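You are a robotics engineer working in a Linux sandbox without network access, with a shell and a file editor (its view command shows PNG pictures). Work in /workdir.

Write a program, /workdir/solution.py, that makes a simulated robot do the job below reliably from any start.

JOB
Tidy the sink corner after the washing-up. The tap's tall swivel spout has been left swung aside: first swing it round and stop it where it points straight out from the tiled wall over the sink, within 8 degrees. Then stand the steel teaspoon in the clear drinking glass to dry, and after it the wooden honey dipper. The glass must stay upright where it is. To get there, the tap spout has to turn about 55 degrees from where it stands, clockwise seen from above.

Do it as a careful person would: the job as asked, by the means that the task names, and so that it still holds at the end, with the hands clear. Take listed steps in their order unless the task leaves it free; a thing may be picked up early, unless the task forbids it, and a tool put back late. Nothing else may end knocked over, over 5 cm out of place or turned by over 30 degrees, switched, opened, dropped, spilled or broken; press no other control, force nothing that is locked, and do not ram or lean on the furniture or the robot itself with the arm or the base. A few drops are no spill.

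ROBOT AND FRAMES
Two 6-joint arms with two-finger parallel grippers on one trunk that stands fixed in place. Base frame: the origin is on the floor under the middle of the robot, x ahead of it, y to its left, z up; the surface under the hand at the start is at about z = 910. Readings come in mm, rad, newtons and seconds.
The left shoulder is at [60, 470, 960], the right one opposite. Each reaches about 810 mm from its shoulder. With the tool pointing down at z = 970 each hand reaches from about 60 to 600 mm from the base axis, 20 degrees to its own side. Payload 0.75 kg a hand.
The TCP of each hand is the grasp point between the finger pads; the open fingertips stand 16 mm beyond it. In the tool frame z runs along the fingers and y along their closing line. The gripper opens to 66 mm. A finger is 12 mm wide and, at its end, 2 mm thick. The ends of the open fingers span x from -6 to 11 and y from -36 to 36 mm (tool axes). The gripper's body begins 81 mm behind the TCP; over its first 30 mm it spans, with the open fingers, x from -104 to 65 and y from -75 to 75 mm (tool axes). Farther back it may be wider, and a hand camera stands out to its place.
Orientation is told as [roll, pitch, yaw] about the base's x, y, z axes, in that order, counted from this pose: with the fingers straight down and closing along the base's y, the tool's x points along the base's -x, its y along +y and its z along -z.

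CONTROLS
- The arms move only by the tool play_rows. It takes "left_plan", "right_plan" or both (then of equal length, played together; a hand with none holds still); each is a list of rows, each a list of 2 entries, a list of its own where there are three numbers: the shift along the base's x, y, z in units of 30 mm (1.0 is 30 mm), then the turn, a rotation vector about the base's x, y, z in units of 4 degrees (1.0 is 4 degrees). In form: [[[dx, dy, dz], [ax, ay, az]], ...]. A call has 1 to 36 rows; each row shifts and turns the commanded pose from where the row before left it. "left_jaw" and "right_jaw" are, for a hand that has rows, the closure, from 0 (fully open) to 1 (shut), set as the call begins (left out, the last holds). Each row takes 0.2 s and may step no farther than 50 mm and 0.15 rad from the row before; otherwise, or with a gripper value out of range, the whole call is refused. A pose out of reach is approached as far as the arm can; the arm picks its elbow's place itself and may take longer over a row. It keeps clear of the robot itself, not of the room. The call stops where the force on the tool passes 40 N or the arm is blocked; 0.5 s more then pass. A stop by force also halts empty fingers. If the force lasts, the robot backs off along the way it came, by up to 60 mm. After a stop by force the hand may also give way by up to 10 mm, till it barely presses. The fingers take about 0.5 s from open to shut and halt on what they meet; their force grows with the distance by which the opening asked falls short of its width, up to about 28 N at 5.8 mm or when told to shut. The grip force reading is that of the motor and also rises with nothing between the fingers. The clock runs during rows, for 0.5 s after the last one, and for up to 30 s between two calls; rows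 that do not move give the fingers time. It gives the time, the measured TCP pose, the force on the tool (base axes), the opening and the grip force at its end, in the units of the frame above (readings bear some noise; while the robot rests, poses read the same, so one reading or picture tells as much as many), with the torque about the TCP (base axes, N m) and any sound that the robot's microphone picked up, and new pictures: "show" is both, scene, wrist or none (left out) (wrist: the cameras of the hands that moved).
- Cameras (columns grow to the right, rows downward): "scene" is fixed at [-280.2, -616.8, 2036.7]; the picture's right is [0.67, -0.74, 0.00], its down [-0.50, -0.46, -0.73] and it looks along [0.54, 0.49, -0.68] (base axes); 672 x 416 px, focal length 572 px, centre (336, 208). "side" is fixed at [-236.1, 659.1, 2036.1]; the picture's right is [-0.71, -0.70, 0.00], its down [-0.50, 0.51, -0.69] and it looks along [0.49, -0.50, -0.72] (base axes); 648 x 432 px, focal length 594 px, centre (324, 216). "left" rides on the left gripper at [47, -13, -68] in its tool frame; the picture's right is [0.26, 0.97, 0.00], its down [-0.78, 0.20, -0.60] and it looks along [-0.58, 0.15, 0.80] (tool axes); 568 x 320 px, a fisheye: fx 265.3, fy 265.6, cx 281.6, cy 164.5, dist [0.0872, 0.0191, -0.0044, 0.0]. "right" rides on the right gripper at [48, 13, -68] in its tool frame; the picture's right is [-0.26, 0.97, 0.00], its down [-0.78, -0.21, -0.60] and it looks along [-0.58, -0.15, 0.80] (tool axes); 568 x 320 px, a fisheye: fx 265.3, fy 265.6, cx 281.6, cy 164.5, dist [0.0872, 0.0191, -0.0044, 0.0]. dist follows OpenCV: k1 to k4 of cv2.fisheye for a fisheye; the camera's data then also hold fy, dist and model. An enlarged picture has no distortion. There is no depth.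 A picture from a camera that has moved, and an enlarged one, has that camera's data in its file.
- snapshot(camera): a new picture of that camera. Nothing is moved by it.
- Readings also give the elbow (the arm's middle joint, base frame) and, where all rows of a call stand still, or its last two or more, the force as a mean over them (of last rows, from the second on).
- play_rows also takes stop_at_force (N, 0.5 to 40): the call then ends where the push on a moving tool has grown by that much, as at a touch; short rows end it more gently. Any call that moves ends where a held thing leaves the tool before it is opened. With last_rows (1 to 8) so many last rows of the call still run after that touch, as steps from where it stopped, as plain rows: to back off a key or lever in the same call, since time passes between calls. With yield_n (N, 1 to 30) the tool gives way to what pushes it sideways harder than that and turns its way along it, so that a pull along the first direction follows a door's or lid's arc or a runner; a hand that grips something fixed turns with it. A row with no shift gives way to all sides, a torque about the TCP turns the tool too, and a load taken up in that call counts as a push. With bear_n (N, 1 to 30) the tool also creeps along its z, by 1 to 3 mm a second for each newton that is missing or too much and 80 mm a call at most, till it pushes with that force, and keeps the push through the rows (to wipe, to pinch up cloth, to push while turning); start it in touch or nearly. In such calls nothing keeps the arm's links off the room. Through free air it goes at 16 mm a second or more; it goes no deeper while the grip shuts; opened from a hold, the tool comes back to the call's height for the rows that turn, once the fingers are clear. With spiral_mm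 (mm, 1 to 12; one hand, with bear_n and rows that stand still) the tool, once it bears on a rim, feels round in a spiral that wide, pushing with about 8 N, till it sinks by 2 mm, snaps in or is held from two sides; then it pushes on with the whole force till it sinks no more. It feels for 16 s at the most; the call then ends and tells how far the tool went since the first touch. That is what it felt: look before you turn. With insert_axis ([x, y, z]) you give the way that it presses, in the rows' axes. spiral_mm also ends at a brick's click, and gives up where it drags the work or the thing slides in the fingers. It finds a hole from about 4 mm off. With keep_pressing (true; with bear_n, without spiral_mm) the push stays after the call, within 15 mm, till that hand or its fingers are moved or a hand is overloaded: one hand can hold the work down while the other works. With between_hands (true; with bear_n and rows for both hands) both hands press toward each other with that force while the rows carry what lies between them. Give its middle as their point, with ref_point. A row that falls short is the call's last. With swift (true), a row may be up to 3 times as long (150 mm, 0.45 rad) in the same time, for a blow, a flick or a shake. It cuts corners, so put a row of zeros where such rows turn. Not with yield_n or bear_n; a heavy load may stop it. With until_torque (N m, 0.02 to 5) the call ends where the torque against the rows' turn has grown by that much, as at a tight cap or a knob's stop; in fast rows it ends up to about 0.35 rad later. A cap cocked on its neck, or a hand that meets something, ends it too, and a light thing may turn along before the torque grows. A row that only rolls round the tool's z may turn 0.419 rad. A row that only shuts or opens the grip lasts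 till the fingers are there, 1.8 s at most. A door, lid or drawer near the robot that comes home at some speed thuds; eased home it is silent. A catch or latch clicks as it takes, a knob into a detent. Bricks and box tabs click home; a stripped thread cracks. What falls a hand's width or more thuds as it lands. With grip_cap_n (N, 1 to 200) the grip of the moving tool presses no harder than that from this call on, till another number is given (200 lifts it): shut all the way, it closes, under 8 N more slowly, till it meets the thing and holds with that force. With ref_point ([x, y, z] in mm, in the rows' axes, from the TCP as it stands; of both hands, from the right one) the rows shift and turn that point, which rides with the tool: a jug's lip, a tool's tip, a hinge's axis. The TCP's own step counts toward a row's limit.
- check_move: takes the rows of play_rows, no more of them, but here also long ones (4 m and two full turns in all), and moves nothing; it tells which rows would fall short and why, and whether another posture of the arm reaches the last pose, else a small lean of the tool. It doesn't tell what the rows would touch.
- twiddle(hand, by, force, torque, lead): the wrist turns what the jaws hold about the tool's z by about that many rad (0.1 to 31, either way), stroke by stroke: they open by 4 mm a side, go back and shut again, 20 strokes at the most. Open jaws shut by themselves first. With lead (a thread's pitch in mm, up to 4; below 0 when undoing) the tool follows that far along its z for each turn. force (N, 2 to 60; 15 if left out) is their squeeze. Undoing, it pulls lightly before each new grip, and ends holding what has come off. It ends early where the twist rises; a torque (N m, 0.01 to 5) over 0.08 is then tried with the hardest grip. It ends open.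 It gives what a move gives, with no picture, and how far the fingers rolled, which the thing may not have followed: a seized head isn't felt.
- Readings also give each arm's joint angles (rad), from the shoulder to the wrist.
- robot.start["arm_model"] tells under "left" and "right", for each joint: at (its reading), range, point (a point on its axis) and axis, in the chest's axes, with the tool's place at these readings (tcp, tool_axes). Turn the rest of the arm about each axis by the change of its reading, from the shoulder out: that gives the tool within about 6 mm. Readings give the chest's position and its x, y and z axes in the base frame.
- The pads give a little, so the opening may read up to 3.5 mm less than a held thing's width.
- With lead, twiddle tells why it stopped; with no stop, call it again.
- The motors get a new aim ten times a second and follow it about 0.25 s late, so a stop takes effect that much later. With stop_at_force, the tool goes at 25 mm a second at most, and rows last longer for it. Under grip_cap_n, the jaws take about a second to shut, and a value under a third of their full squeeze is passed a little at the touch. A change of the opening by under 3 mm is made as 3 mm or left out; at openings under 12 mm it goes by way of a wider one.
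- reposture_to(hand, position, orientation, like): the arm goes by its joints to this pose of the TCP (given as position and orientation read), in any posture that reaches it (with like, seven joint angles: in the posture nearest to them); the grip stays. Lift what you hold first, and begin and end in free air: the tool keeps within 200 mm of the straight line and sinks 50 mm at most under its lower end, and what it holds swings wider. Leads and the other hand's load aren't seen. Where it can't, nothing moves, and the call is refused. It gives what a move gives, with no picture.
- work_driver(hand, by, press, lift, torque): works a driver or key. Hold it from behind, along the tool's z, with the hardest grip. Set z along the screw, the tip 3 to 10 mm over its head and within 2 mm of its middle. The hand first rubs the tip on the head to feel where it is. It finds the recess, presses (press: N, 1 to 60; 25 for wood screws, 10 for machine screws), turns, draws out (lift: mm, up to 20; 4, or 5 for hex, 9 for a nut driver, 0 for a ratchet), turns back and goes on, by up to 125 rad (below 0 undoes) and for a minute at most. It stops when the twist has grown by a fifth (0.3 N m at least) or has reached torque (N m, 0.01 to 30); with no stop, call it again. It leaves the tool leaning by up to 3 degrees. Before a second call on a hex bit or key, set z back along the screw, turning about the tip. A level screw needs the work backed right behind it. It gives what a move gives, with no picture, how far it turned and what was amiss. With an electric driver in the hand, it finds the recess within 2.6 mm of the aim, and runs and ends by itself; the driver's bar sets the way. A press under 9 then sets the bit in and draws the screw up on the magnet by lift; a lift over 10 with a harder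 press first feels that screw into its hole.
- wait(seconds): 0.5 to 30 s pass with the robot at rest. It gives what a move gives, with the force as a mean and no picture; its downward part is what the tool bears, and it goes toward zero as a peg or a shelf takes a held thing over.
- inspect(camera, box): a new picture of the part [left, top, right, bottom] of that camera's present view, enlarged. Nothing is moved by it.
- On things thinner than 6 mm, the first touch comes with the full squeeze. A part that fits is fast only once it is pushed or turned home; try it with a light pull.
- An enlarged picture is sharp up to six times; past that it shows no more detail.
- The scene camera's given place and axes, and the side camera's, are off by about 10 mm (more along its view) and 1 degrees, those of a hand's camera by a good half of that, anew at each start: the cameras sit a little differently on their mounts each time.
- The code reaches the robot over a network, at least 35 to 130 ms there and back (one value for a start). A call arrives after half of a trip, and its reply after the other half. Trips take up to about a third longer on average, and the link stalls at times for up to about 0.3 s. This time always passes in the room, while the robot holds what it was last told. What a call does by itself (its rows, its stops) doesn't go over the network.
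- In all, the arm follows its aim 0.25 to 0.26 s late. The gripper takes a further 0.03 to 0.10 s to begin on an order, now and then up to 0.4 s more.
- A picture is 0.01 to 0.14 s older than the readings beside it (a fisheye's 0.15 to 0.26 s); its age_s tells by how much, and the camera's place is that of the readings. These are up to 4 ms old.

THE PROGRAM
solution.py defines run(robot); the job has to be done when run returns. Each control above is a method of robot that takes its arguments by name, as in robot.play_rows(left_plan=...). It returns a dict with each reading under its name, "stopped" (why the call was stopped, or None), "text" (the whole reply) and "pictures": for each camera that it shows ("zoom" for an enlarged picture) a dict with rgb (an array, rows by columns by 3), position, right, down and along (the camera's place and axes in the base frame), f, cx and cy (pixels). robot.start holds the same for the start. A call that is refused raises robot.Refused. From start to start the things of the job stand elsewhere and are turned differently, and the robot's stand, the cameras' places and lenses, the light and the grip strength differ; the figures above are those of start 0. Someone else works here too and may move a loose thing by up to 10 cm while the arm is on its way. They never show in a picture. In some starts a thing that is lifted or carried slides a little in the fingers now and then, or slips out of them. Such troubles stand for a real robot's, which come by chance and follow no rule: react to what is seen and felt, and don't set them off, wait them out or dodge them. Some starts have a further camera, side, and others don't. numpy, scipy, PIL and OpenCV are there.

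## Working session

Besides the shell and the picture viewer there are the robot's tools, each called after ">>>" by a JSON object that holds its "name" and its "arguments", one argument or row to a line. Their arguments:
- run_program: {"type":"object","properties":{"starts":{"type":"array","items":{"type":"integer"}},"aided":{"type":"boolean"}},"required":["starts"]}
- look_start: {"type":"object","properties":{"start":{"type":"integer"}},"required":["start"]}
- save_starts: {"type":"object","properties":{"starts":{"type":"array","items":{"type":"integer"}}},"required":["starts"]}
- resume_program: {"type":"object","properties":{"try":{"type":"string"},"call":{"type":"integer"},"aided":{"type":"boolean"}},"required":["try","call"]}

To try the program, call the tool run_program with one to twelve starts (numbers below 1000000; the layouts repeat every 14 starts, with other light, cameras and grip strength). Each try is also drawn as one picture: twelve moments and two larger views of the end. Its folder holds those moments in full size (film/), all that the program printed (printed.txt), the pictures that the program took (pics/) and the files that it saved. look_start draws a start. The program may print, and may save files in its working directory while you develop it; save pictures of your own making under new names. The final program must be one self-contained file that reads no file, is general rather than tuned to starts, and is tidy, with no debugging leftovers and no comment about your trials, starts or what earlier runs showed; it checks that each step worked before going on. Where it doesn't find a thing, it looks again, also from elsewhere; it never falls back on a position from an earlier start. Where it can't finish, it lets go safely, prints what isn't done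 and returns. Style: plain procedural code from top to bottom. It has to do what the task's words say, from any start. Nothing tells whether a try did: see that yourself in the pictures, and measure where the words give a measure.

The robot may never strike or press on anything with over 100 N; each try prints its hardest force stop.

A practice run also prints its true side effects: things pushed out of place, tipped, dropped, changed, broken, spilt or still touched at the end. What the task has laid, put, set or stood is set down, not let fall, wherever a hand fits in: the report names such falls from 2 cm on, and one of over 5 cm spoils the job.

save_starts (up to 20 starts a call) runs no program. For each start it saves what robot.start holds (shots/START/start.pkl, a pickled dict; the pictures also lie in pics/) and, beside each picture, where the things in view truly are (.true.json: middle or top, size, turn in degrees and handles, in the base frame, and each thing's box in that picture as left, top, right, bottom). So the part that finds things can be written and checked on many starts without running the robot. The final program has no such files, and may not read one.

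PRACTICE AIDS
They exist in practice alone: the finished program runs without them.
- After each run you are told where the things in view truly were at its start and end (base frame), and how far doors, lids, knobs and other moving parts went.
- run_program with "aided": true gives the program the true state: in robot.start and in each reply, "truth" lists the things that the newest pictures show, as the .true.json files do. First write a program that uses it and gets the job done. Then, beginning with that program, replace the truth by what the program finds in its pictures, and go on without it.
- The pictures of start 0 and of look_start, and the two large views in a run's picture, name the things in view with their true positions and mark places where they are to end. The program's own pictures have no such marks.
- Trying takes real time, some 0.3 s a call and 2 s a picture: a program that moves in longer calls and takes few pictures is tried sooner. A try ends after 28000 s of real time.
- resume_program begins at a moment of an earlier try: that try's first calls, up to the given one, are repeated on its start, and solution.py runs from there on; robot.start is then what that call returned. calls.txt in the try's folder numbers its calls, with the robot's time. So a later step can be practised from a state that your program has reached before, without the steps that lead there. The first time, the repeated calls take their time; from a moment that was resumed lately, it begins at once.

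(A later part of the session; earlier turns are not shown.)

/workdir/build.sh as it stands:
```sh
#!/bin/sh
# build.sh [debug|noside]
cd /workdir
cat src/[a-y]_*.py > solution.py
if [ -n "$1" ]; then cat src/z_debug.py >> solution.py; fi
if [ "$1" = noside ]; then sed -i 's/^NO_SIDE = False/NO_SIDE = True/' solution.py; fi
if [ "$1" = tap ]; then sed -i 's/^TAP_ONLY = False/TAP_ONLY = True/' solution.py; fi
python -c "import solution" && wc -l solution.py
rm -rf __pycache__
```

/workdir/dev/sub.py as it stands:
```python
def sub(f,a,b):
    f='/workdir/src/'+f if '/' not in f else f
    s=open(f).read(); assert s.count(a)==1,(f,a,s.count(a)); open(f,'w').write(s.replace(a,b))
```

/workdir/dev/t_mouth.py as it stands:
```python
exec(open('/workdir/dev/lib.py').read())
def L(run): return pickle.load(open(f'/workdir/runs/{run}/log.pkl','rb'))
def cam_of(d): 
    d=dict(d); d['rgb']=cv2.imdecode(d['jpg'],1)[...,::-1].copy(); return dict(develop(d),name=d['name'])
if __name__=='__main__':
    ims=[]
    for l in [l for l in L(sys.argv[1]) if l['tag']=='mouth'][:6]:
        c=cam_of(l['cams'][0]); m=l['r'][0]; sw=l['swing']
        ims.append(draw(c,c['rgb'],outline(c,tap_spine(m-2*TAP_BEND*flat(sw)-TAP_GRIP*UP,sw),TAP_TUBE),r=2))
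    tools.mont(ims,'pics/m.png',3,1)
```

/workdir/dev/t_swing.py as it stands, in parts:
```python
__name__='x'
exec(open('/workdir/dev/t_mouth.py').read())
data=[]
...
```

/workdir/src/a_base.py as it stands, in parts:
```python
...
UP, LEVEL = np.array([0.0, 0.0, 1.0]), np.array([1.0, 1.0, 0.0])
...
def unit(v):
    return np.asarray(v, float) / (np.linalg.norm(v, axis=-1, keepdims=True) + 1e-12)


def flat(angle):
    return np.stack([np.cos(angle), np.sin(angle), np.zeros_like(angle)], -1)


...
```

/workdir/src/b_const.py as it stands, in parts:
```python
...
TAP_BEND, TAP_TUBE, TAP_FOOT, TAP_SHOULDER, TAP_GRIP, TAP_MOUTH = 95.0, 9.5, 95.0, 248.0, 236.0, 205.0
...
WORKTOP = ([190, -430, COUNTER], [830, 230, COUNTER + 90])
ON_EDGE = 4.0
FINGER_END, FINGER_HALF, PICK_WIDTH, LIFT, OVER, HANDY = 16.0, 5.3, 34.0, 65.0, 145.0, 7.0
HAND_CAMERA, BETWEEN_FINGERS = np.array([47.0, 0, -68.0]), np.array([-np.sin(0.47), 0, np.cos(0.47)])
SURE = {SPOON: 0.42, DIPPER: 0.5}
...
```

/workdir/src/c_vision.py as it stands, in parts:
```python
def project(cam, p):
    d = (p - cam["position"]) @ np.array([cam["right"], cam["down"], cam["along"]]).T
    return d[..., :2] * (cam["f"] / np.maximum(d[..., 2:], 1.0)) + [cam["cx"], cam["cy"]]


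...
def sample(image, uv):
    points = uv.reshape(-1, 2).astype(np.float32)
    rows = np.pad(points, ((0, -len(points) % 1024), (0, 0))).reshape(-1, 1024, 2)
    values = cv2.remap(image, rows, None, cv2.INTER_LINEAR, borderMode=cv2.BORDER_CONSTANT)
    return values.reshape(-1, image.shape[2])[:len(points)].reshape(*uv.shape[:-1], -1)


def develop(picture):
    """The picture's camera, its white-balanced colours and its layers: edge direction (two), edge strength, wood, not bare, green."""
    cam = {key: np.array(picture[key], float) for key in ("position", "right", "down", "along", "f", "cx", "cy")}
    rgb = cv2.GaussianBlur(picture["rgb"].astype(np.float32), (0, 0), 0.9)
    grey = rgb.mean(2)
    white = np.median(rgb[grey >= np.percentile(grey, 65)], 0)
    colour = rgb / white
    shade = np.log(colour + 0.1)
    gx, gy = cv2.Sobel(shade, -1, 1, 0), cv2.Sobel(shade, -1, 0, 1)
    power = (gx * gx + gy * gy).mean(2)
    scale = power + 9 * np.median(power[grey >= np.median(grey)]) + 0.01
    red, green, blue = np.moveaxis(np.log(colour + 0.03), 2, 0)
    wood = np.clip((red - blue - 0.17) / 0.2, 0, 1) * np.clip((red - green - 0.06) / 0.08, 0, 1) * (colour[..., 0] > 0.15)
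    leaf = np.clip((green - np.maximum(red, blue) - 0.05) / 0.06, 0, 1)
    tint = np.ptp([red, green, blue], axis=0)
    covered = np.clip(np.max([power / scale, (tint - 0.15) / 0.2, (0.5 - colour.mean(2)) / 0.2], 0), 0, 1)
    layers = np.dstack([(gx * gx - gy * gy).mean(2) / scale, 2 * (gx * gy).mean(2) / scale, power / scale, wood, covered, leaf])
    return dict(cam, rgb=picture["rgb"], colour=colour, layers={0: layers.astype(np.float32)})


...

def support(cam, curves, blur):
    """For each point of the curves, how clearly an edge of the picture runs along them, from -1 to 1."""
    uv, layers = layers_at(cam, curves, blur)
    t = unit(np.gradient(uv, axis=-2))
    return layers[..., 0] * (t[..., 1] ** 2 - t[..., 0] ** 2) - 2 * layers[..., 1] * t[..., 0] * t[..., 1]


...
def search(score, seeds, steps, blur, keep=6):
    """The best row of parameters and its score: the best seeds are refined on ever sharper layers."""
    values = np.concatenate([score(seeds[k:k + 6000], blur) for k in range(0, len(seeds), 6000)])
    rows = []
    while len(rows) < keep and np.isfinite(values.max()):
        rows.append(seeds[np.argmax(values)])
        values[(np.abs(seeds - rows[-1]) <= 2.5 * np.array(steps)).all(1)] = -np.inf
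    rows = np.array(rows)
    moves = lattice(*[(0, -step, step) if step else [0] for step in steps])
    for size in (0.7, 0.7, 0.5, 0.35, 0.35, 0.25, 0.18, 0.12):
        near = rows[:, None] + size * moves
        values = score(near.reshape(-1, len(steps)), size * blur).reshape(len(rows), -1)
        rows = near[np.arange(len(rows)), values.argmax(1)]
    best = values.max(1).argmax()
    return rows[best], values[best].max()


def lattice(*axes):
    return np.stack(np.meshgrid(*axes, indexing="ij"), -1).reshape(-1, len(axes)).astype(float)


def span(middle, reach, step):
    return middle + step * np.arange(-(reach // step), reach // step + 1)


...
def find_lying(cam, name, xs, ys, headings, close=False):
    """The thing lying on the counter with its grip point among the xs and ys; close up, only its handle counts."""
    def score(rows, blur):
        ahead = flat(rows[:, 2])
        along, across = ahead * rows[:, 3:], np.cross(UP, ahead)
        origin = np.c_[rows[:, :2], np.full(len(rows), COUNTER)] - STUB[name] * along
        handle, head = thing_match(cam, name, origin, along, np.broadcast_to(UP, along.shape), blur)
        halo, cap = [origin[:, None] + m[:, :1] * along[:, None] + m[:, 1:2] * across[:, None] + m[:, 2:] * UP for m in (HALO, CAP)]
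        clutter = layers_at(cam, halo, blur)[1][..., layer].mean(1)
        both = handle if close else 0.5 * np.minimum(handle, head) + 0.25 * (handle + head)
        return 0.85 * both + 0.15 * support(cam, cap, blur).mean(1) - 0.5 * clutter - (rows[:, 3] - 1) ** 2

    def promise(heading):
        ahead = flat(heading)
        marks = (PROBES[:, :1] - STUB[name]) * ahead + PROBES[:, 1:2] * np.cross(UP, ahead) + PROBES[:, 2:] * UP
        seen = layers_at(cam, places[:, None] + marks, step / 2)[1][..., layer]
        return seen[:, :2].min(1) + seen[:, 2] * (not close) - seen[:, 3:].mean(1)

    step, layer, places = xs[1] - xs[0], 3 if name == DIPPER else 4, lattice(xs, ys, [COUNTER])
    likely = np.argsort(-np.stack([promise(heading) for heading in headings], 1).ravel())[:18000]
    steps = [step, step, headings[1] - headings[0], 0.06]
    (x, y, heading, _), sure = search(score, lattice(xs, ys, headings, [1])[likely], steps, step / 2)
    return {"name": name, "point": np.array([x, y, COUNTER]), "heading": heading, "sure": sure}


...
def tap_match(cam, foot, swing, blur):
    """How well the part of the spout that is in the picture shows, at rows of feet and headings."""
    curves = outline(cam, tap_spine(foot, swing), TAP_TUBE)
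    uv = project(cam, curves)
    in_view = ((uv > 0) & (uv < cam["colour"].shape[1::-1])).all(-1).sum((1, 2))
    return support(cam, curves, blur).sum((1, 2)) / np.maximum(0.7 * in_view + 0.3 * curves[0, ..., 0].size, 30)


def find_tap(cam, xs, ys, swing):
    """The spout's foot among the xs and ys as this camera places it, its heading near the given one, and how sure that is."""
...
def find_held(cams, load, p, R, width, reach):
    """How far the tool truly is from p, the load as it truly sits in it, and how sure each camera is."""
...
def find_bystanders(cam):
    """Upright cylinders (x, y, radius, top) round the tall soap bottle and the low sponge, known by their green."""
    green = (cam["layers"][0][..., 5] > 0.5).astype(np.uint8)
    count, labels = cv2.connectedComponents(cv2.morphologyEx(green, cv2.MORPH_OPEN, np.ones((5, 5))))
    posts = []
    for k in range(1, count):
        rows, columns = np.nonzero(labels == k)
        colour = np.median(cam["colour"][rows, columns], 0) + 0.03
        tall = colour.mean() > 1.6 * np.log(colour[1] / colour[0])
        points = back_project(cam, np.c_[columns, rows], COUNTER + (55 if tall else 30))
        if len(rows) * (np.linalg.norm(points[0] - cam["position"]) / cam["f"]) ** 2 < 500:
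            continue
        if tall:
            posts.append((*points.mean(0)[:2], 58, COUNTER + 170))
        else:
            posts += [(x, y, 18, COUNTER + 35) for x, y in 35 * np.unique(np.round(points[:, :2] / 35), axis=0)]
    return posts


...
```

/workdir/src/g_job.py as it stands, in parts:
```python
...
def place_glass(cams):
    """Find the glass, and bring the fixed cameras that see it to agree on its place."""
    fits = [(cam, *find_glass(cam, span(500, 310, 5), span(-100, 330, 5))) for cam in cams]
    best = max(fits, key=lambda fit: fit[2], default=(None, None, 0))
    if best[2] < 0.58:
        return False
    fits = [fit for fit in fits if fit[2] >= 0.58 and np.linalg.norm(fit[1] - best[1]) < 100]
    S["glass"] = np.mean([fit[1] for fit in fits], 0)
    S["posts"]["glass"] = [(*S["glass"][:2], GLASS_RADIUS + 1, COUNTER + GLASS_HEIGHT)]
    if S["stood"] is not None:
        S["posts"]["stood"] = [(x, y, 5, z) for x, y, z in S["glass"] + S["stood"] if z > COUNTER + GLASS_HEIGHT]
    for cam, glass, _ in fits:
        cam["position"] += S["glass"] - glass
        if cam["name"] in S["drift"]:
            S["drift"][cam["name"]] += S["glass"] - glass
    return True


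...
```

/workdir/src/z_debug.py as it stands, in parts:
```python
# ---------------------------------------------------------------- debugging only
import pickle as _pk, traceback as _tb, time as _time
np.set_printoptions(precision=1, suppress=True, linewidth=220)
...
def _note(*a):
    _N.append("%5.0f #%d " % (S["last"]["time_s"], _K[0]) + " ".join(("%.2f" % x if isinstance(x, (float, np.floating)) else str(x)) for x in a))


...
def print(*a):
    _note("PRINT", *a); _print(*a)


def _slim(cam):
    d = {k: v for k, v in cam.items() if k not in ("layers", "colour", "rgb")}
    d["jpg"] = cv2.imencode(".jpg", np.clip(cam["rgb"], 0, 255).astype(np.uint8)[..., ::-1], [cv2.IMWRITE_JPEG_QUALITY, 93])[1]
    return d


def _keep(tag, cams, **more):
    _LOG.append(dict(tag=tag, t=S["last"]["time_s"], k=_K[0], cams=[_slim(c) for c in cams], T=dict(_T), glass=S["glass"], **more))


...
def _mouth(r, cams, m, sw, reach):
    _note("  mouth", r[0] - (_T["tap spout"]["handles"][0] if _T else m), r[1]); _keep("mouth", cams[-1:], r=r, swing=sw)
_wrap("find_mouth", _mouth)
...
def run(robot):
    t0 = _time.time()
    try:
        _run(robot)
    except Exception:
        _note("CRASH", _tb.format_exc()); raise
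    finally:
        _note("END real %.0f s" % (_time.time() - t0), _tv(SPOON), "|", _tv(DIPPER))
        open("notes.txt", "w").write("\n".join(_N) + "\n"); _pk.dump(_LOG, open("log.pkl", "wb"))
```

```bash
cd /workdir; dmesg 2>/dev/null | tail -3; cat > dev/brief.sh <<'E'
#!/bin/sh
# brief.sh run : notes without the routine lines
grep -v -E '^ *[0-9]+ #[0-9]+   (tap|glass|swing|mouth|fine|lying (tea|hon) (scene|side))' runs/$1/notes.txt | sed -e "s/'//g" -e 's/  */ /g' -e 's/\[ /[/g' -e 's/ \]/]/g' -e 's/\.0\b//g' -e 's/\.00\b//g' -e 's/ (the readings.*measured one//' -e 's/ glass \[[0-9., -]*\]$//' | cut -c1-${2:-250}
E
chmod +x dev/brief.sh; dev/brief.sh 012_start5
```

```text
 20 #18 shut 20.70 8.40
 26 #25 SPOUT 4.78 true 4.30
 28 #32 SPOUT -0.82 true -1.20
 33 #34 led -0.82 facing -0.35
 38 #41 SPOUT -6.45 true -1.30
 64 #50 shut 17.70 9.30
 67 #57 SPOUT 4.05 true 3.20
 73 #64 SPOUT -2.89 true -1.40
 102 #71 SPOUT -1.44 true 1
 109 #73 led -1.44 facing -0.35
 115 #81 SPOUT -4.63 true 1
 138 #90 shut 15.10 7.90
 169 #97 SPOUT 0.10 true 0.10
 177 #99 led 0.10 facing -0.35
 182 #107 SPOUT -5.16 true 0.10
 204 #117 shut 21.90 9.20
 207 #124 SPOUT 4.94 true 4.40
 212 #131 SPOUT -1.97 true -0.40
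 217 #138 SPOUT -1.11 true 0.60
 224 #140 led -1.11 facing -0.35
 231 #148 SPOUT -1.49 true 0.60
 231 #160 PLAN teaspoon right cost 1.14 tilt 10 side 1 stub 42 roll 0 lay None
 255 #162 lying tea right err [-4.9 -2.4] -1 sure 0.67
 261 #166 lying tea right close err [-3.7 -4.8] -2 sure 0.68
 275 #178 touch [-0.4 0.4 -1.3] [1.2, 5.6, 23.9]
 276 #179 STOPPED stopped in row 1 (right hand): the force on the tool passed its limit at 40 N [(right, [0.1, 0.2, -0.8], array([171.]))]
 276 #179 shut 28.40 0.10
 276 #179 PRINT Trying again: the fingers missed the teaspoon
 289 #197 PLAN teaspoon right cost 1.14 tilt 10 side 1 stub 42 roll 0 lay None
 313 #200 lying tea right err [-4.4 -2.] -1 sure 0.69
 320 #205 lying tea right close err [-5.2 -2.7] -5 sure 0.72
 333 #216 touch [1.2 0.4 -1.1] [3.4, 7, 18.8]
 334 #217 STOPPED stopped in row 1 (right hand): the force on the tool passed its limit at 40 N [(right, [-0.7, 0.2, -2.8], array([174.]))]
 334 #217 shut 27.90 0.20
 334 #217 PRINT Trying again: the fingers missed the teaspoon
 348 #235 PLAN teaspoon right cost 1.15 tilt 10 side 1 stub 42 roll 0 lay None
 372 #238 lying tea right err [-5.9 -3.1] -0 sure 0.67
 378 #242 lying tea right close err [-4. -5.5] -0 sure 0.66
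 390 #253 touch [1.1 0.3 -1.1] [4.3, 8.3, 19.4]
 392 #254 shut 6.10 30.30
 408 #267 held 6.10 [scene 0.84, side 0.80, left 0.85] sure [30. 60. 55.] d [-10.5 0. 0.6] stub 51.30 turn 1 tip [-4.8 1.1 138.6] mid [3.2 6.7 207.9] true [3. 3. 204.] tilt 84 yaw -154 z [1044, 1185]
 408 #267 SPOT [-4. -2. 0.] pitch 19 short [10.3] room [15.6]
 424 #274 sink 12 [0.7 1.8 -1.1] [11.3, 14.8, 5.3]
 424 #281 held 6.10 [scene 0.81, side 0.75, left 0.81] sure [42. 56. 52.] d [-0.9 -2.6 -0.3] stub 50.31 turn 1 tip [-5.9 -2.7 116.7] mid [2.4 2.1 186.1] true [2. 2. 182.] tilt 84 yaw -151 z [1022, 1162]
 449 #300 sink 5 [-0.9 1.3 -0.4] [1, 3.1, 5.9]
 449 #307 held 6.10 [scene 0.77, side 0.77, left 0.53] sure [32. 50. 54.] d [-2.6 -2.7 -2.3] stub 46.86 turn 4 tip [-3.8 3.7 37.6] mid [1. 2.9 107.4] true [4. 6. 109.] tilt 86 yaw -159 z [949, 1089]
 461 #313 sink 4 [0. -1.1 1.3] [-1.2, 1, 4.5]
 461 #320 held 6.10 [scene 0.65, side 0.61, left 0.56] sure [37. 49. 47.] d [-0.9 4.5 1.6] stub 47.28 turn 4 tip [-3.7 -2.9 15.5] mid [0.7 1.2 85.2] true [4. 2. 85.] tilt 86 yaw -159 z [924, 1065]
 480 #332 STOOD [scene 0.79, side 0.76, left 0.81] [39. 18. 60.] hd -151 mid [13.5 2.2 67.1] true [12. 5. 67.] tilt 54 yaw -153 z [917, 1038]
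 492 #346 PLAN honey dipper right cost 2.04 tilt 0 side 1 stub 24 roll 0 lay None
 509 #348 lying hon right err [-9.9 6.7] 1 sure 0.86
 515 #352 lying hon right close err [-2.1 2.2] 1 sure 0.88
 517 #354 lying hon right close err [-3.9 1.5] 1 sure 0.81
 531 #367 touch [-0.2 0.7 1.6] [27.9, 14.7, 4.9]
 533 #368 shut 7.10 30
 548 #381 held 7.10 [scene 0.80, side 0.76, left 0.76] sure [74. 45. 43.] d [-14.5 -1.9 3.1] stub 31.32 turn 3 tip [-10.9 19.4 155.1] mid [-10.1 17.7 225.3] true [-13. 16. 222.] tilt 93 yaw -5 z [1062, 1203]
 548 #381 STOOD [] [30. 21. 43.] hd -145 mid [13. 0.6 67.3] true [12. 5. 67.] tilt 54 yaw -153 z [917, 1038]
 548 #381 SPOT [0. 14. 0.] pitch -2 short [4.9] room [5.6]
 562 #387 sink 12 [0.3 -0.2 -0.5] [2.6, 1.6, 5.9]
 562 #394 held 7.10 [scene 0.73, side 0.73, left 0.72] sure [69. 67. 61.] d [1.9 0.7 -0.6] stub 28.38 turn 2 tip [1.9 12.6 110.] mid [2.7 12.3 180.1] true [-3. 12. 180.] tilt 93 yaw 7 z [1019, 1160]
 583 #409 sink 5 [-0.6 -0.1 0.4] [0.6, 1.3, 5.5]
 583 #416 held 7.10 [scene 0.75, side 0.71, left 0.47] sure [67. 59.] d [-4.4 -1.8 2.] stub 27.51 turn 3 tip [-4.3 17.8 39.2] mid [-4. 14. 109.2] true [-5. 15. 108.] tilt 93 yaw 8 z [947, 1089]
 598 #425 sink 4 blocked [0.4 -1. 2.4] [-9.9, -15.5, 6.9]
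 598 #432 held 7.10 [scene 0.58, side 0.63, left 0.43] sure [57. 41.] d [-0.2 2.5 1.] stub 27.75 turn 1 tip [-0.9 15.8 12.4] mid [-1.1 13. 82.5] true [-3. 13. 82.] tilt 94 yaw 4 z [921, 1063]
 617 #444 STOOD [scene 0.72, side 0.70, left 0.72] [63. 41. 77.] hd -46 mid [-13.4 25.4 78.3] true [-18. 24. 79.] tilt 104 yaw -33 z [917, 1060]
 629 #447 PRINT Done.
 629 #447 END real 2702 s true [11. 5. 67.] tilt 54 yaw -152 z [917, 1038] glass [547, -1] | true [-18. 24. 79.] tilt 104 yaw -33 z [917, 1060]
```

```bash
cd /workdir; grep -E "  (tap|swing)" runs/012_start5/notes.txt | head -34; dev/brief.sh 012_start13 230
```

```text
    0 #4   tap scene [777.7 338.5 920.2] 233.34 0.70
    0 #9   tap scene [776.  338.5 922.2] 234.35 0.66
    0 #9   tap side [775.  360.7 914.1] 232.63 0.63
    0 #10   tap side [776.3 363.8 910.5] 233.04 0.65
   26 #24   swing scene 4.43 0.61 led 4.89
   26 #25   swing side -7.14 0.58 led 4.89
   28 #31   swing scene -1.18 0.61 led -1.00
   28 #32   swing side -9.46 0.56 led -1.00
   38 #40   swing scene -3.84 0.61 led -1.18
   38 #41   swing side -9.77 0.57 led -1.18
   67 #56   swing scene 3.70 0.48 led -1.32
   67 #57   swing side -9.71 0.61 led -1.32
   73 #63   swing scene -3.24 0.48 led 0.35
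   73 #64   swing side -11.46 0.55 led 0.35
  102 #70   swing scene -1.79 0.48 led -1.62
  102 #71   swing side -10.98 0.59 led -1.62
  115 #80   swing scene -1.75 0.59 led -1.79
  115 #81   swing side -8.22 0.58 led -1.79
  169 #96   swing scene -0.25 0.48 led -1.28
  169 #97   swing side -9.07 0.53 led -1.28
  182 #106   swing scene -2.23 0.58 led -0.25
  182 #107   swing side -8.79 0.58 led -0.25
  207 #123   swing scene 4.58 0.58 led -0.63
  207 #124   swing side -7.83 0.59 led -0.63
  212 #130   swing scene -2.43 0.61 led 0.02
  212 #131   swing side -2.21 0.55 led 0.02
  217 #137   swing scene -1.46 0.61 led -1.60
  217 #138   swing side -9.09 0.57 led -1.60
  231 #147   swing scene -1.84 0.59 led -1.46
  231 #148   swing side -9.06 0.57 led -1.46
 19 #16 shut 18.40 9.80
 24 #21 SPOUT 1.57 true 2.30
 26 #26 SPOUT 1.79 true 0.70
 27 #31 SPOUT -2.40 true -1.40
 29 #36 SPOUT 0.16 true 0.10
 33 #38 led 0.16 facing 0.24
 38 #43 SPOUT 0.63 true 0.10
 38 #55 PLAN teaspoon left cost 1.10 tilt 5 side -1 stub 42 roll 0 lay None
 47 #58 lying tea left err [-1.2 -7.5] 0 sure 0.63
 52 #62 lying tea left close err [-49.3 70.4] -15 sure 0.13
 52 #62 PRINT Trying again: the teaspoon is not under the fingers
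 66 #79 PLAN teaspoon left cost 2.69 tilt 25 side -1 stub 42 roll 0 lay None
 112 #82 lying tea left err [1.3 -7.9] -1 sure 0.71
 149 #88 lying tea left close err [3.9 -3.3] -2 sure 0.64
 163 #101 touch [0.2 0.2 6.1] [16.2, -19.4, 5.5]
 165 #102 shut 6.50 32.70
 184 #115 held 6.50 [scene 0.18, side 0.86, right 0.72] sure [55. 39.] d [-0.4 4.6 3.9] stub 42.48 turn 1 tip [4.3 5.3 163.] mid [2.1 6.8 233.] true [4. 2. 230.] tilt 91 yaw -81 z [1070, 1210]
 184 #115 SPOT [0. 0. 0.] pitch 24 short [0.] room [16.7]
 197 #121 sink 12 blocked [-0.9 0.5 2.9] [14.2, -15.2, 3.4]
 197 #128 held 6.50 [scene 0.23, side 0.85, right 0.71] sure [50. 53.] d [-0.9 -1.4 -1.4] stub 43.83 turn 5 tip [-2.4 -9.2 112.5] mid [-4.1 -1.6 182.] true [-1. -4. 179.] tilt 91 yaw -68 z [1019, 1159]
 202 #137 held 6.50 [scene 0.21, side 0.82, right 0.71] sure [49. 56.] d [0.9 -1. 0.7] stub 43.32 turn 1 tip [-0.4 -0.8 113.] mid [-0.9 7. 182.6] true [1. 6. 179.] tilt 91 yaw -71 z [1019, 1159]
 229 #159 sink 5 [-0.3 -0.8 -0.4] [0.2, -1.6, 5.1]
 229 #166 held 6.50 [scene 0.24, side 0.68, right 0.68] sure [46. 53.] d [1.1 3.7 -0.8] stub 42.72 turn 2 tip [1.8 -2.9 35.] mid [0.7 8.8 104.] true [2. 3. 101.] tilt 94 yaw -54 z [941, 1081]
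 239 #173 sink 4 blocked [0.4 0.5 6.1] [-0.2, -1.3, 7.3]
 239 #180 held 6.50 [scene 0.30, side 0.58, right 0.71] sure [49. 50.] d [-1.6 0.5 1.] stub 37.20 turn 1 tip [-0.2 -2.1 9.6] mid [-1.8 10.6 78.5] true [2. 5. 82.] tilt 94 yaw -50 z [921, 1062]
 261 #191 STOOD [scene 0.75, side 0.84, right 0.71] [34. 42. 56.] hd -96 mid [-0.9 8.3 80.7] true [1. 5. 82.] tilt 95 yaw -40 z [921, 1062]
 275 #206 PLAN honey dipper right cost 4.50 tilt 20 side 1 stub 24 roll 0 lay None
 293 #209 lying hon right err [-5.5 -6.2] -2 sure 0.77
 298 #213 lying hon right close err [0.8 -12.4] -3 sure 0.81
 301 #216 lying hon right close err [0.3 -10.7] -1 sure 0.74
 313 #226 touch [-0.1 0.5 6.4] [18.7, 7.5, 18.8]
 315 #227 shut 7.60 33.10
 332 #239 held 7.60 [scene 0.78, side 0.77, left 0.77] sure [72. 67. 73.] d [-10.1 21.7 2.4] stub 22.38 turn 7 tip [-2.4 -7.2 146.3] mid [-14. -4.2 215.5] true [-20. -9. 212.] tilt 102 yaw 2 z [1050, 1193]
 332 #239 STOOD [] [16. 42. 26.] hd -53 mid [-11.7 23. 74.4] true [1. 5. 82.] tilt 95 yaw -40 z [921, 1062]
 332 #239 SPOT [-4. -18. 0.] pitch 6 short [0.] room [0.4]
 351 #248 sink 12 blocked [-1.6 -2.2 5.6] [7, 8.2, 1.8]
 358 #263 held 7.60 [scene 0.72, side 0.80, left 0.79] sure [68. 40. 62.] d [-7.4 4.1 0.8] stub 18.48 turn 3 tip [-8. -21.2 113.7] mid [-23.4 -16.3 182.] true [-27. -21. 179.] tilt 102 yaw 2 z [1018, 1161]
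 366 #274 held 7.60 [scene 0.72, side 0.79, left 0.77] sure [67. 37. 77.] d [2.3 -1.3 -1.] stub 16.98 turn 2 tip [-4.8 -17.9 110.9] mid [-17.9 -13.7 179.7] true [-22. -18. 180.] tilt 102 yaw 2 z [1018, 1162]
 388 #291 sink 5 [1.2 -1.2 -1.7] [1.9, 0.2, 5.9]
 388 #298 held 7.60 [scene 0.76, side 0.78, left 0.73] sure [62. 43. 68.] d [-2.5 -3.6 -4.7] stub 17.43 turn 4 tip [-10.6 -16.1 28.1] mid [-20.7 -15.7 97.5] true [-24. -16. 99.] tilt 102 yaw 4 z [937, 1081]
 399 #305 sink 4 blocked [0. -0.7 1.8] [3.1, 3.6, 8.6]
 399 #312 held 7.60 [scene 0.68, side 0.76, left 0.71] sure [65. 29. 62.] d [-3.8 1.9 1.7] stub 20.85 turn 2 tip [-7.7 -14.5 14.7] mid [-20.5 -14.6 83.7] true [-21. -16. 80.] tilt 102 yaw 6 z [918, 1062]
 418 #322 STOOD [scene 0.72, side 0.74, left 0.73] [71. 40. 62.] hd -7 mid [-24.2 -13.9 78.2] true [-28. -15. 78.] tilt 106 yaw -2 z [917, 1060]
 432 #325 PRINT Done.
 432 #325 END real 2463 s true [-19. 20. 76.] tilt 116 yaw -37 z [920, 1053] glass [585, 61] | true [-28. -15. 78.] tilt 106 yaw -2 z [917, 1060]
```

```bash
cd /workdir; grep -h -m1 -A1 "  swing" runs/01[12]_start*/notes.txt | grep -o "led.*" | uniq | tr '\n' ' '; echo; for f in runs/01[12]_start*/notes.txt; do grep -m1 SPOUT $f | grep -o "true.*"; done | tr '\n' ' '; cat > dev/t_swing2.py <<'E'
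__name__='x'
exec(open('/workdir/dev/t_mouth.py').read())
import os
def load_tap():
    data=[]
    for f in sorted(glob.glob('runs/01[12]_start*')):
        if not os.path.exists(f+'/log.pkl'): continue
        ls=L(f.split('/')[1])
        for name in ('scene','side'):
            first=[l for l in ls if l['tag']=='tap' and l['cams'][0]['name']==name]
            later=[l for l in ls if l['tag']=='swing' and l['cams'][0]['name']==name]
            later=later[:1]+[l for l in later if l['reach']>.3][:1]
            data.append((f[5:],name,first[-1]['cams'][0],first[0]['r'][0],[(l['cams'][0],l['swing'],l['reach'],l['T']['tap spout']['now'],l['facing']) for l in later]))
    return data
P=dict(collar=77,rc=12,lip=205,rl=11,fl=-4,rf=26,w=1.0)
def arcs(cam,foot,swing):
    d=cam['position']-foot; a=flat(np.arctan2(d[:,1:2],d[:,:1])+np.linspace(-0.9,0.9,5))
    mouth=foot+2*TAP_BEND*flat(swing)
    return np.stack([c[:,None]+z*UP+r*a for c,z,r in ((foot,P['collar'],P['rc']),(foot,P['fl'],P['rf']),(mouth,P['lip'],P['rl']))],1)
def prep(d):
    c=cam_of(d); c.pop('colour'); c['colour']=np.zeros(c['rgb'].shape,bool); return c
if sys.argv[1]=='cal':
    rows=[]
    for f,name,c0,f0,later in load_tap():
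        for d,sw in ((c0,235),(later[-1][0],180+later[-1][3])):
            c=prep(d); foot,h,v=find_tap(c,span(f0[0],30,6),span(f0[1],30,6),np.radians(sw))
            if v<0.58: continue
            out=[]
            for key,k,zs in (('collar',0,np.arange(60,96,1.5)),('fl',1,np.arange(-20,16,1.5)),('lip',2,np.arange(187,223,1.5))):
                keep=P[key]; o=[]
                for z in zs:
                    P[key]=z; o.append(support(c,arcs(c,foot[None],np.array([h])),0.5)[0,k].mean())
                P[key]=keep; out.append(o)
            rows.append(out)
    rows=np.array(rows); print(len(rows))
    for k,zs in enumerate((np.arange(60,96,1.5),np.arange(-20,16,1.5),np.arange(187,223,1.5))):
        print(' '.join('%g:%.2f'%x for x in zip(zs,rows[:,k].mean(0)))); print(np.sort(zs[rows[:,k].argmax(1)]))
E
python dev/t_swing2.py cal
```

```text
led 2.84 led 6.28 led 3.78 led 0.80 led 5.21 led 3.68 led 4.18 led 1.47 led 4.15 led 4.64 led 2.98 led 53.70 led 4.64 led 3.54 led 4.89 led 3.24 
true -0.70 true 7.70 true 4.10 true -3.70 true 1.50 true 2.90 true 1.90 true -1.40 true -0.40 true 2.60 true 0.70 true 56.10 true 0.40 true 2.30 true 4.30 true -0.40 42
60:-0.14 61.5:-0.15 63:-0.13 64.5:-0.13 66:-0.14 67.5:-0.14 69:-0.11 70.5:-0.06 72:-0.01 73.5:0.04 75:0.10 76.5:0.17 78:0.19 79.5:0.18 81:0.16 82.5:0.14 84:0.10 85.5:0.04 87:-0.02 88.5:-0.08 90:-0.13 91.5:-0.17 93:-0.23 94.5:-0.26
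[60.  60.  60.  60.  60.  60.  63.  64.5 66.  66.  66.  69.  70.5 70.5 72.  72.  72.  72.  73.5 75.  75.  75.  76.5 76.5 76.5 76.5 76.5 78.  78.  78.  79.5 79.5 79.5 79.5 79.5 81.  81.  82.5 82.5
 84.  87.  88.5]
-20:0.12 -18.5:0.14 -17:0.17 -15.5:0.20 -14:0.23 -12.5:0.27 -11:0.29 -9.5:0.31 -8:0.32 -6.5:0.32 -5:0.33 -3.5:0.32 -2:0.29 -0.5:0.23 1:0.17 2.5:0.11 4:0.08 5.5:0.07 7:0.08 8.5:0.09 10:0.07 11.5:0.05 13:0.03 14.5:0.02
[-20.  -20.  -20.  -20.  -20.  -20.  -18.5 -18.5 -17.  -17.  -15.5 -14.  -14.  -12.5 -11.  -11.   -9.5  -9.5  -9.5  -9.5  -9.5  -8.   -6.5  -6.5  -6.5  -6.5  -5.   -5.   -5.   -3.5  -3.5  -2.   -2.
  -2.   -2.   -0.5   1.    1.    4.   10.   10.   14.5]
187:0.13 188.5:0.17 190:0.20 191.5:0.21 193:0.21 194.5:0.22 196:0.26 197.5:0.26 199:0.14 200.5:-0.02 202:-0.13 203.5:-0.18 205:-0.21 206.5:-0.23 208:-0.22 209.5:-0.18 211:-0.14 212.5:-0.04 214:0.07 215.5:0.07 217:0.03 218.5:-0.04 220:-0.13 221.5:-0.21
[187.  190.  190.  190.  191.5 191.5 193.  194.5 194.5 194.5 194.5 194.5 196.  196.  196.  196.  196.  196.  197.5 197.5 197.5 197.5 197.5 197.5 197.5 199.  199.  199.  199.  200.5 200.5 203.5 206.5
 209.5 215.5 215.5 215.5 217.  217.  220.  220.  221.5]
```

```bash
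cd /workdir; cat >> dev/t_swing2.py <<'E'
if sys.argv[1]=='try':
    plain=tap_match
    def rich(cam,foot,swing,blur):
        return plain(cam,foot,swing,blur)+P['w']*(support(cam,arcs(cam,foot,swing),blur).mean(2)*[1,1,1.5]).sum(1)
    P.update(collar=78,fl=-5,lip=196.5)
    data=load_tap(); res={}
    for f,name,d0,f0,later in data:
        c0=prep(d0); cs=[prep(l[0]) for l in later]
        for w in (0,0.05,0.1):
            P['w']=w; tap_match=rich if w else plain
            foot,h,v=find_tap(c0,span(f0[0],30,6),span(f0[1],30,6),np.radians(235))
            res.setdefault((w,'first'),[]).append(np.degrees(h)-235)
            for c,(d,sw,reach,now,fc) in zip(cs,later):
                for zr,zp in ((16,100),(8,25),(0,1)):
                    def score(rows, blur): return tap_match(c, foot + rows[:, 1:] * UP, sw + rows[:, 0], blur) - (rows[:, 1] / zp) ** 2 - 0.1 * np.minimum((rows[:, 0] / 0.4) ** 2, 1)
                    row, sure = search(score, lattice(np.arange(-0.24, 0.25, 0.03), span(0, zr, 4)), [0.03, 3*(zr>0)], 2, keep=3)
                    res.setdefault((w,zr),[]).append(np.degrees(sw+row[0]-fc)-180-now)
                # joint
                def score(rows,blur):
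                    ft=foot+rows[:,:3]
                    return tap_match(c0,ft,np.radians(235)+rows[:,4],blur)+tap_match(c,ft,sw+rows[:,3],blur)-(rows[:,4]/0.3)**2- 0.1 * np.minimum((rows[:, 3] / 0.4) ** 2, 1)
                s=unit(foot-c['position']); offs=(lattice(span(0,16,8),span(0,8,4))@np.array([s,UP]))
                seeds=np.array([[*o,a,0] for o in offs for a in np.arange(-0.24,0.25,0.03)])
                row,sure=search(score,seeds,[3,3,3,0.03,0.02],2,keep=3)
                res.setdefault((w,'joint'),[]).append(np.degrees(sw+row[3]-fc)-180-now)
    for k,v in res.items(): v=np.array(v); print(k,'%.1f %.1f'%(v.mean(),v.std()),np.sort(np.abs(v))[-5:].round(1))
E
time python dev/t_swing2.py try
```

```text
(0, 'first') -0.0 0.9 [1.5 1.6 1.6 1.6 1.6]
(0, 16) -0.7 2.1 [ 2.4  2.6  3.1  9.1 11.9]
(0, 8) -1.0 1.9 [3.1 4.1 6.8 7.  8.9]
(0, 0) -1.0 1.7 [4.1 4.4 4.8 4.8 7. ]
(0, 'joint') -0.8 1.6 [3.6 3.8 3.8 4.  7.1]
(0.05, 'first') 0.0 1.0 [1.  1.  1.4 1.6 3.7]
(0.05, 16) -0.0 1.5 [2.5 2.6 2.9 3.3 7. ]
(0.05, 8) -0.2 1.6 [2.4 2.5 2.9 6.4 7.5]
(0.05, 0) -0.3 1.8 [2.9 4.5 5.4 5.6 7.1]
(0.05, 'joint') -0.4 1.6 [2.8 2.9 4.1 5.6 7.5]
(0.1, 'first') 0.1 0.7 [1.1 1.1 1.5 1.6 1.6]
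(0.1, 16) 0.4 1.8 [3.3 3.4 3.4 6.2 8.1]
(0.1, 8) 0.2 1.8 [3.5 3.9 4.9 5.8 8.1]
(0.1, 0) -0.1 2.1 [4.4 5.  5.4 7.4 8.3]
(0.1, 'joint') 0.0 2.0 [3.7 5.7 5.9 7.4 8.4]
real	1m24.768s
user	1m23.091s
sys	0m1.272s
```

```bash
cd /workdir; cp -r src /tmp/src_old; python - <<'E'
exec(open('dev/sub.py').read())
s=open('src/c_vision.py').read()
a=s.index('def develop(picture):'); b=s.index('def support(')
s=s[:a]+'''def edge_layers(colour):
    """The direction of edges (two layers) and their strength."""
    xx, yy, xy = 0, 0, 0
    for channel in cv2.split(colour):
        shade = np.log(channel + 0.1)
        gx, gy = cv2.Sobel(shade, -1, 1, 0), cv2.Sobel(shade, -1, 0, 1)
        xx, yy, xy = xx + gx * gx / 3, yy + gy * gy / 3, xy + gx * gy / 3
    grey, power = colour.mean(2), xx + yy
    scale = power + 9 * np.median(power[grey >= np.median(grey)]) + 0.01
    return (xx - yy) / scale, 2 * xy / scale, power / scale


def colour_layers(colour, edges):
    """Where the picture shows wood, anything but the bare counter, and green."""
    red, green, blue = cv2.split(np.log(colour + 0.03))
    wood = np.clip((red - blue - 0.17) / 0.2, 0, 1) * np.clip((red - green - 0.06) / 0.08, 0, 1) * (colour[..., 0] > 0.15)
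    tint = np.maximum(np.abs(red - green), np.maximum(np.abs(green - blue), np.abs(blue - red)))
    covered = np.clip(np.maximum(edges, np.maximum(tint - 0.15, 0.5 - colour.mean(2)) / 0.2), 0, 1)
    return wood, covered, np.clip((green - np.maximum(red, blue) - 0.05) / 0.06, 0, 1)


def develop(picture):
    """The picture's camera, its white-balanced colours and its six layers."""
    cam = {key: np.array(picture[key], float) for key in ("position", "right", "down", "along", "f", "cx", "cy")}
    colour = cv2.GaussianBlur(np.asarray(picture["rgb"], np.float32), (0, 0), 0.9)
    some = colour[::2, ::2].reshape(-1, 3)
    colour /= np.median(some[some.mean(1) >= np.percentile(some.mean(1), 65)], 0)
    layers = edge_layers(colour)
    layers = cv2.merge([(FULL * layer).astype(np.int16) for layer in layers + colour_layers(colour, layers[2])])
    return dict(cam, colour=colour, layers={1: cv2.GaussianBlur(layers, (0, 0), 0.5 ** 0.5)})


def layers_at(cam, points, blur):
    """Picture places of the points and the layers there, blurred by about that many mm."""
    pixels = blur * cam["f"] / np.linalg.norm(points.reshape(-1, 3)[::7].mean(0) - cam["position"])
    level = max(1, int(round(2 * np.log2(max(pixels, 0.5)))) + 2)
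    stride = 1 if level < 3 else 2 if level < 6 else 4
    if level not in cam["layers"]:
        cam["layers"][level] = cv2.GaussianBlur(cam["layers"][1], (0, 0), (2.0 ** (level - 2) - 0.5) ** 0.5)[::stride, ::stride].copy()
    uv = project(cam, points)
    return uv, sample(cam["layers"][level], uv / stride) / np.float32(FULL)


'''+s[b:]
open('src/c_vision.py','w').write(s)
sub('c_vision.py','score(seeds[k:k + 6000], blur) for k in range(0, len(seeds), 6000)','score(seeds[k:k + 1500], blur) for k in range(0, len(seeds), 1500)')
sub('c_vision.py','''    likely = np.argsort(-np.stack([promise(heading) for heading in headings], 1).ravel())[:18000]
    steps = [step, step, headings[1] - headings[0], 0.06]
    (x, y, heading, _), sure = search(score, lattice(xs, ys, headings, [1])[likely], steps, step / 2)''','''    likely = np.argsort(-np.concatenate([promise(heading) for heading in headings]))[:18000]
    seeds = np.c_[places[likely % len(places), :2], headings[likely // len(places)], np.ones(len(likely))]
    (x, y, heading, _), sure = search(score, seeds, [step, step, headings[1] - headings[0], 0.06], step / 2)''')
sub('c_vision.py','cam["layers"][0][..., 5] > 0.5','cam["layers"][1][..., 5] > FULL / 2')
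sub('b_const.py','ON_EDGE = 4.0\n','ON_EDGE = 4.0\nFULL = 30000\n')
sub('z_debug.py','''def _slim(cam):
    d = {k: v for k, v in cam.items() if k not in ("layers", "colour", "rgb")}
    d["jpg"] = cv2.imencode(".jpg", np.clip(cam["rgb"], 0, 255).astype(np.uint8)[..., ::-1], [cv2.IMWRITE_JPEG_QUALITY, 93])[1]
    return d
''','''def _slim(cam):
    return {k: v for k, v in cam.items() if k not in ("layers", "colour")}


_develop = develop
def develop(picture):
    jpg = cv2.imencode(".jpg", np.clip(picture["rgb"], 0, 255).astype(np.uint8)[..., ::-1], [cv2.IMWRITE_JPEG_QUALITY, 93])[1]
    return dict(_develop(picture), jpg=jpg)
''')
sub('z_debug.py','import pickle as _pk,','import resource as _rs, pickle as _pk,')
sub('z_debug.py','_note("END real %.0f s" % (_time.time() - t0),','_note("END real %.0f cpu %.0f rss %d" % (_time.time() - t0, _time.process_time(), _rs.getrusage(0).ru_maxrss // 1024),')
sub('dev/t_mouth.py',"return dict(develop(d),name=d['name'])","return dict(develop(d),name=d['name'],rgb=d['rgb'])")
E
python dev/t_mem.py | grep -v stood
cat > dev/t_same.py <<'E'
__name__='x'
exec(open('/workdir/dev/t_mouth.py').read())
for run in ('012_start13','012_start6'):
  for l in L(run):
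    if l['tag']=='lying' and l['cams'][0]['name'] in('scene','side'):
        c=cam_of(l['cams'][0]); r=find_lying(c,l['r']['name'],span(490, 290, 5), span(-100, 320, 5), span(0, np.pi, 0.1))
        print('lying',(r['point']-l['r']['point'])[:2],'%.2f %.2f'%(r['sure'],l['r']['sure']),len(find_bystanders(c)))
    if l['tag']=='held':
        t=time.time(); r=find_held([cam_of(c) for c in l['cams']],l['load'],l['p'],l['R'],l['width'],l['reach'])
        print('held',r[0]-l['r'][0],r[2],l['r'][2],'%.1f s'%(time.time()-t))
E
python dev/t_same.py
```

```text
start 10 10
np 27 27
cv2 42 42
cdist 76 77
rot 76 77
log 89 89
develop 179 179
glass 0.6 188 188
lying 1.5 188 188
[1, 6, 8, 5, 7, 4, 3, 2]
glass 0.3 199 199
lying 1.6 206 206
[1, 5, 7, 4, 3, 2]
lying [0. 0.] 0.61 0.61 11
lying [0. 0.] 0.69 0.69 12
lying [ 0.3  -0.35] 0.86 0.87 11
lying [-0.6  0. ] 0.82 0.84 12
lying [-0.25 -0.15] 0.58 0.58 10
lying [-0.45 -0.2 ] 0.70 0.69 12
lying [-0.3  0. ] 0.84 0.85 10
lying [ 0.  -0.6] 0.83 0.84 12
held [ 0.   -0.72  0.  ] [0.54 0.4 ] [0.55 0.39] 3.1 s
held [ 0.   -0.66 -0.75] [0.49 0.53] [0.5  0.53] 1.1 s
held [-0.33 -5.79  2.43] [0.49 0.58] [0.49 0.56] 1.1 s
held [-0.66 -7.11  2.73] [0.47 0.57] [0.46 0.53] 1.0 s
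held [ 0.12 -0.39  0.  ] [0.46 0.5 ] [0.49 0.5 ] 1.0 s
lying [-0.25  0.  ] 0.84 0.85 11
lying [0.3 0.6] 0.83 0.85 12
held [ 0.18 -0.54 -0.18] [0.7  0.68 0.75] [0.72 0.67 0.73] 2.8 s
held [-0.39 -0.57  0.21] [0.67 0.44 0.6 ] [0.68 0.4  0.62] 1.4 s
held [ 0.   -0.15  0.  ] [0.67 0.38 0.76] [0.67 0.37 0.77] 1.4 s
held [0.18 0.57 0.36] [0.61 0.42 0.69] [0.62 0.43 0.68] 1.3 s
held [-0.    0.15  0.3 ] [0.68 0.27 0.6 ] [0.65 0.29 0.62] 1.3 s
lying [-0.2 -0.2] 0.63 0.64 12
lying [ 0.1 -0.1] 0.64 0.63 13
lying [0.   0.15] 0.76 0.76 12
lying [-0.45  0.35] 0.79 0.77 13
held [-0.36  0.36  0.36] [0.54 0.32 0.59] [0.57 0.32 0.57] 4.6 s
held [ 0.21 -2.85  0.42] [0.52 0.4  0.58] [0.55 0.41 0.56] 1.6 s
held [-1.05  4.89 -3.21] [0.54 0.42 0.61] [0.5  0.41 0.62] 1.7 s
held [0. 0. 0.] [0.4  0.39 0.59] [0.4  0.39 0.59] 1.6 s
held [0. 0. 0.] [0.46 0.32 0.2 ] [0.46 0.33 0.2 ] 1.5 s
lying [0.2  0.85] 0.77 0.79 12
lying [0.   0.45] 0.79 0.79 13
held [0. 0. 0.] [0.7  0.82] [0.69 0.81] 1.8 s
held [-0.39 -0.39  0.36] [0.75 0.76] [0.75 0.76] 0.9 s
held [-1.53  2.88 -2.73] [0.7  0.78] [0.74 0.74] 0.9 s
held [ 0.36  0.   -0.66] [0.76 0.78] [0.77 0.77] 0.9 s
held [ 0.06  1.35 -1.05] [0.74 0.79] [0.77 0.75] 0.9 s
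held [0.   0.36 0.  ] [0.7  0.68] [0.7  0.69] 0.9 s
held [0.   0.48 0.06] [0.71 0.63] [0.71 0.61] 0.9 s
```

```bash
cd /workdir; dev/brief.sh 012_start6 230 | tail -n +4; ./build.sh debug
```

```text
 31 #28 led 0.66 facing 0.37
 36 #34 SPOUT 0.75 true -0.10
 36 #44 PLAN teaspoon left cost 2 tilt 15 side 1 stub 42 roll 0 lay None
 54 #47 lying tea left err [-1.7 2.3] 1 sure 0.66
 61 #53 lying tea left close err [0. 4.7] 1 sure 0.71
 79 #67 touch [1.1 0.3 0.6] [13.5, -15.6, 11.5]
 81 #68 shut 6.70 31.60
 100 #81 held 6.70 [scene 0.80, side 0.77, right 0.67] sure [57. 32. 57.] d [-2.6 -3.5 3.1] stub 41.88 turn 1 tip [2.1 -0.5 135.1] mid [1.8 -2.7 205.1] true [2. -7. 204.] tilt 89 yaw 94 z [1043, 1184]
 100 #81 SPOT [-2. 2. 0.] pitch 16 short [0.] room [15.9]
 140 #87 sink 12 [-0.7 0.6 0.8] [16.2, -21.2, 1.7]
 140 #94 held 6.70 [scene 0.75, side 0.77, right 0.61] sure [55. 41. 56.] d [-3. -0.7 -1.7] stub 42.84 turn 1 tip [-4.1 -0.7 109.] mid [-4.9 -1.2 179.] true [-1. -5. 175.] tilt 89 yaw 102 z [1015, 1155]
 147 #103 held 6.70 [scene 0.74, side 0.75, right 0.65] sure [50. 41. 62.] d [0. 0.6 8.1] stub 41.70 turn 1 tip [-2.7 2.4 114.5] mid [-3.4 2.2 184.5] true [0. 0. 181.] tilt 89 yaw 93 z [1021, 1162]
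 205 #126 sink 5 [-0.4 -1.1 -1.6] [-0.8, -2.4, 4.6]
 205 #133 held 6.70 [scene 0.54, side 0.65, right 0.66] sure [40. 39. 59.] d [1.6 -5.1 -10.2] stub 41.73 turn 6 tip [1. 2.2 24.1] mid [-0.9 -2.6 93.9] true [2. -7. 93.] tilt 91 yaw 4 z [933, 1073]
 215 #138 sink 4 blocked [0.1 0.4 3.4] [3.3, -1.9, 7.8]
 215 #145 held 6.70 [scene 0.52, side 0.63, right 0.55] sure [46. 33. 20.] d [-0.5 -1.2 0.3] stub 49.89 turn 2 tip [-1. 2.8 20.3] mid [-1.9 -3.8 90.] true [0. -7. 82.] tilt 92 yaw -20 z [922, 1062]
 235 #155 STOOD [scene 0.83, side 0.77, right 0.63] [42. 45. 41.] hd 148 mid [9.6 -4.8 67.1] true [10. -9. 67.] tilt 54 yaw 150 z [916, 1038]
 252 #168 PLAN honey dipper right cost 1.11 tilt 10 side -1 stub 24 roll 0 lay None
 268 #171 lying hon right err [-3.2 -4.2] -4 sure 0.86
 273 #175 lying hon right close err [-6.1 -2.5] -4 sure 0.89
 284 #185 touch [-0.2 0.3 0.8] [4.1, 4.6, 17.8]
 286 #186 shut 7.80 30.70
 303 #198 held 7.60 [scene 0.77, side 0.31, left 0.78] sure [69. 81.] d [3.6 -12.3 9.6] stub 17.70 turn 6 tip [11.5 -16.8 142.5] mid [7.6 -18.5 212.5] true [8. -22. 211.] tilt 96 yaw 44 z [1050, 1192]
 303 #198 STOOD [] [58. 43.] hd 146 mid [10.7 -11.6 66.6] true [10. -9. 67.] tilt 54 yaw 150 z [916, 1038]
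 303 #198 SPOT [18. 2. 0.] pitch 9 short [0.] room [2.4]
 315 #203 sink 12 [-0.6 2.6 -1.3] [12.6, 8.1, 3.9]
 316 #211 held 7.60 [scene 0.77, side 0.33, left 0.76] sure [75. 76.] d [3.7 0.3 -2.9] stub 18.99 turn 1 tip [23.9 1.3 104.9] mid [19.7 0.8 175.] true [18. -3. 174.] tilt 96 yaw 42 z [1013, 1155]
 325 #222 held 7.60 [scene 0.72, side 0.32, left 0.79] sure [74. 74.] d [-4.9 -0.3 3.2] stub 17.37 turn 1 tip [16. 5.3 107.8] mid [10.3 3.1 177.7] true [11. -1. 177.] tilt 97 yaw 43 z [1015, 1158]
 332 #231 held 7.60 [scene 0.75, side 0.34, left 0.80] sure [77. 77.] d [4.5 0.4 0.4] stub 17.76 turn 2 tip [17.9 -1.3 108.5] mid [14. -1.5 178.5] true [12. -5. 177.] tilt 96 yaw 44 z [1016, 1158]
 342 #243 held 7.60 [scene 0.74, side 0.32, left 0.79] sure [77. 75.] d [-0.9 -1.4 -2.6] stub 18.27 turn 1 tip [18.2 2.4 107.] mid [13.6 1.3 177.] true [12. -1. 175.] tilt 96 yaw 44 z [1014, 1156]
 361 #258 sink 5 [0.2 -1. -0.8] [3.9, 1.6, 4.7]
 361 #265 held 7.60 [scene 0.77, side 0.31, left 0.73] sure [70. 69.] d [2.3 0.9 2.1] stub 13.59 turn 1 tip [18.9 -0.2 31.6] mid [15.4 -0.1 101.6] true [13. -3. 101.] tilt 96 yaw 42 z [939, 1082]
 373 #272 sink 4 blocked [0.2 0.1 4.5] [9.2, 6.3, 7.8]
 373 #279 held 7.60 [scene 0.73, side 0.33, left 0.75] sure [71. 61.] d [-0.2 -1.3 1.2] stub 13.41 turn 2 tip [18.7 -1.5 12.7] mid [15. -0.4 82.8] true [13. -2. 81.] tilt 96 yaw 39 z [920, 1063]
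 391 #289 STOOD [scene 0.78, side 0.74, left 0.79] [67. 35. 61.] hd 4 mid [-13. 4.4 66.9] true [-14. 2. 69.] tilt 100 yaw 10 z [914, 1043]
 403 #292 PRINT Done.
 403 #292 END real 2334 s true [8. -12. 68.] tilt 54 yaw 144 z [917, 1039] glass [565, 3] | true [-14. 2. 69.] tilt 100 yaw 10 z [914, 1043]
1410 solution.py
```

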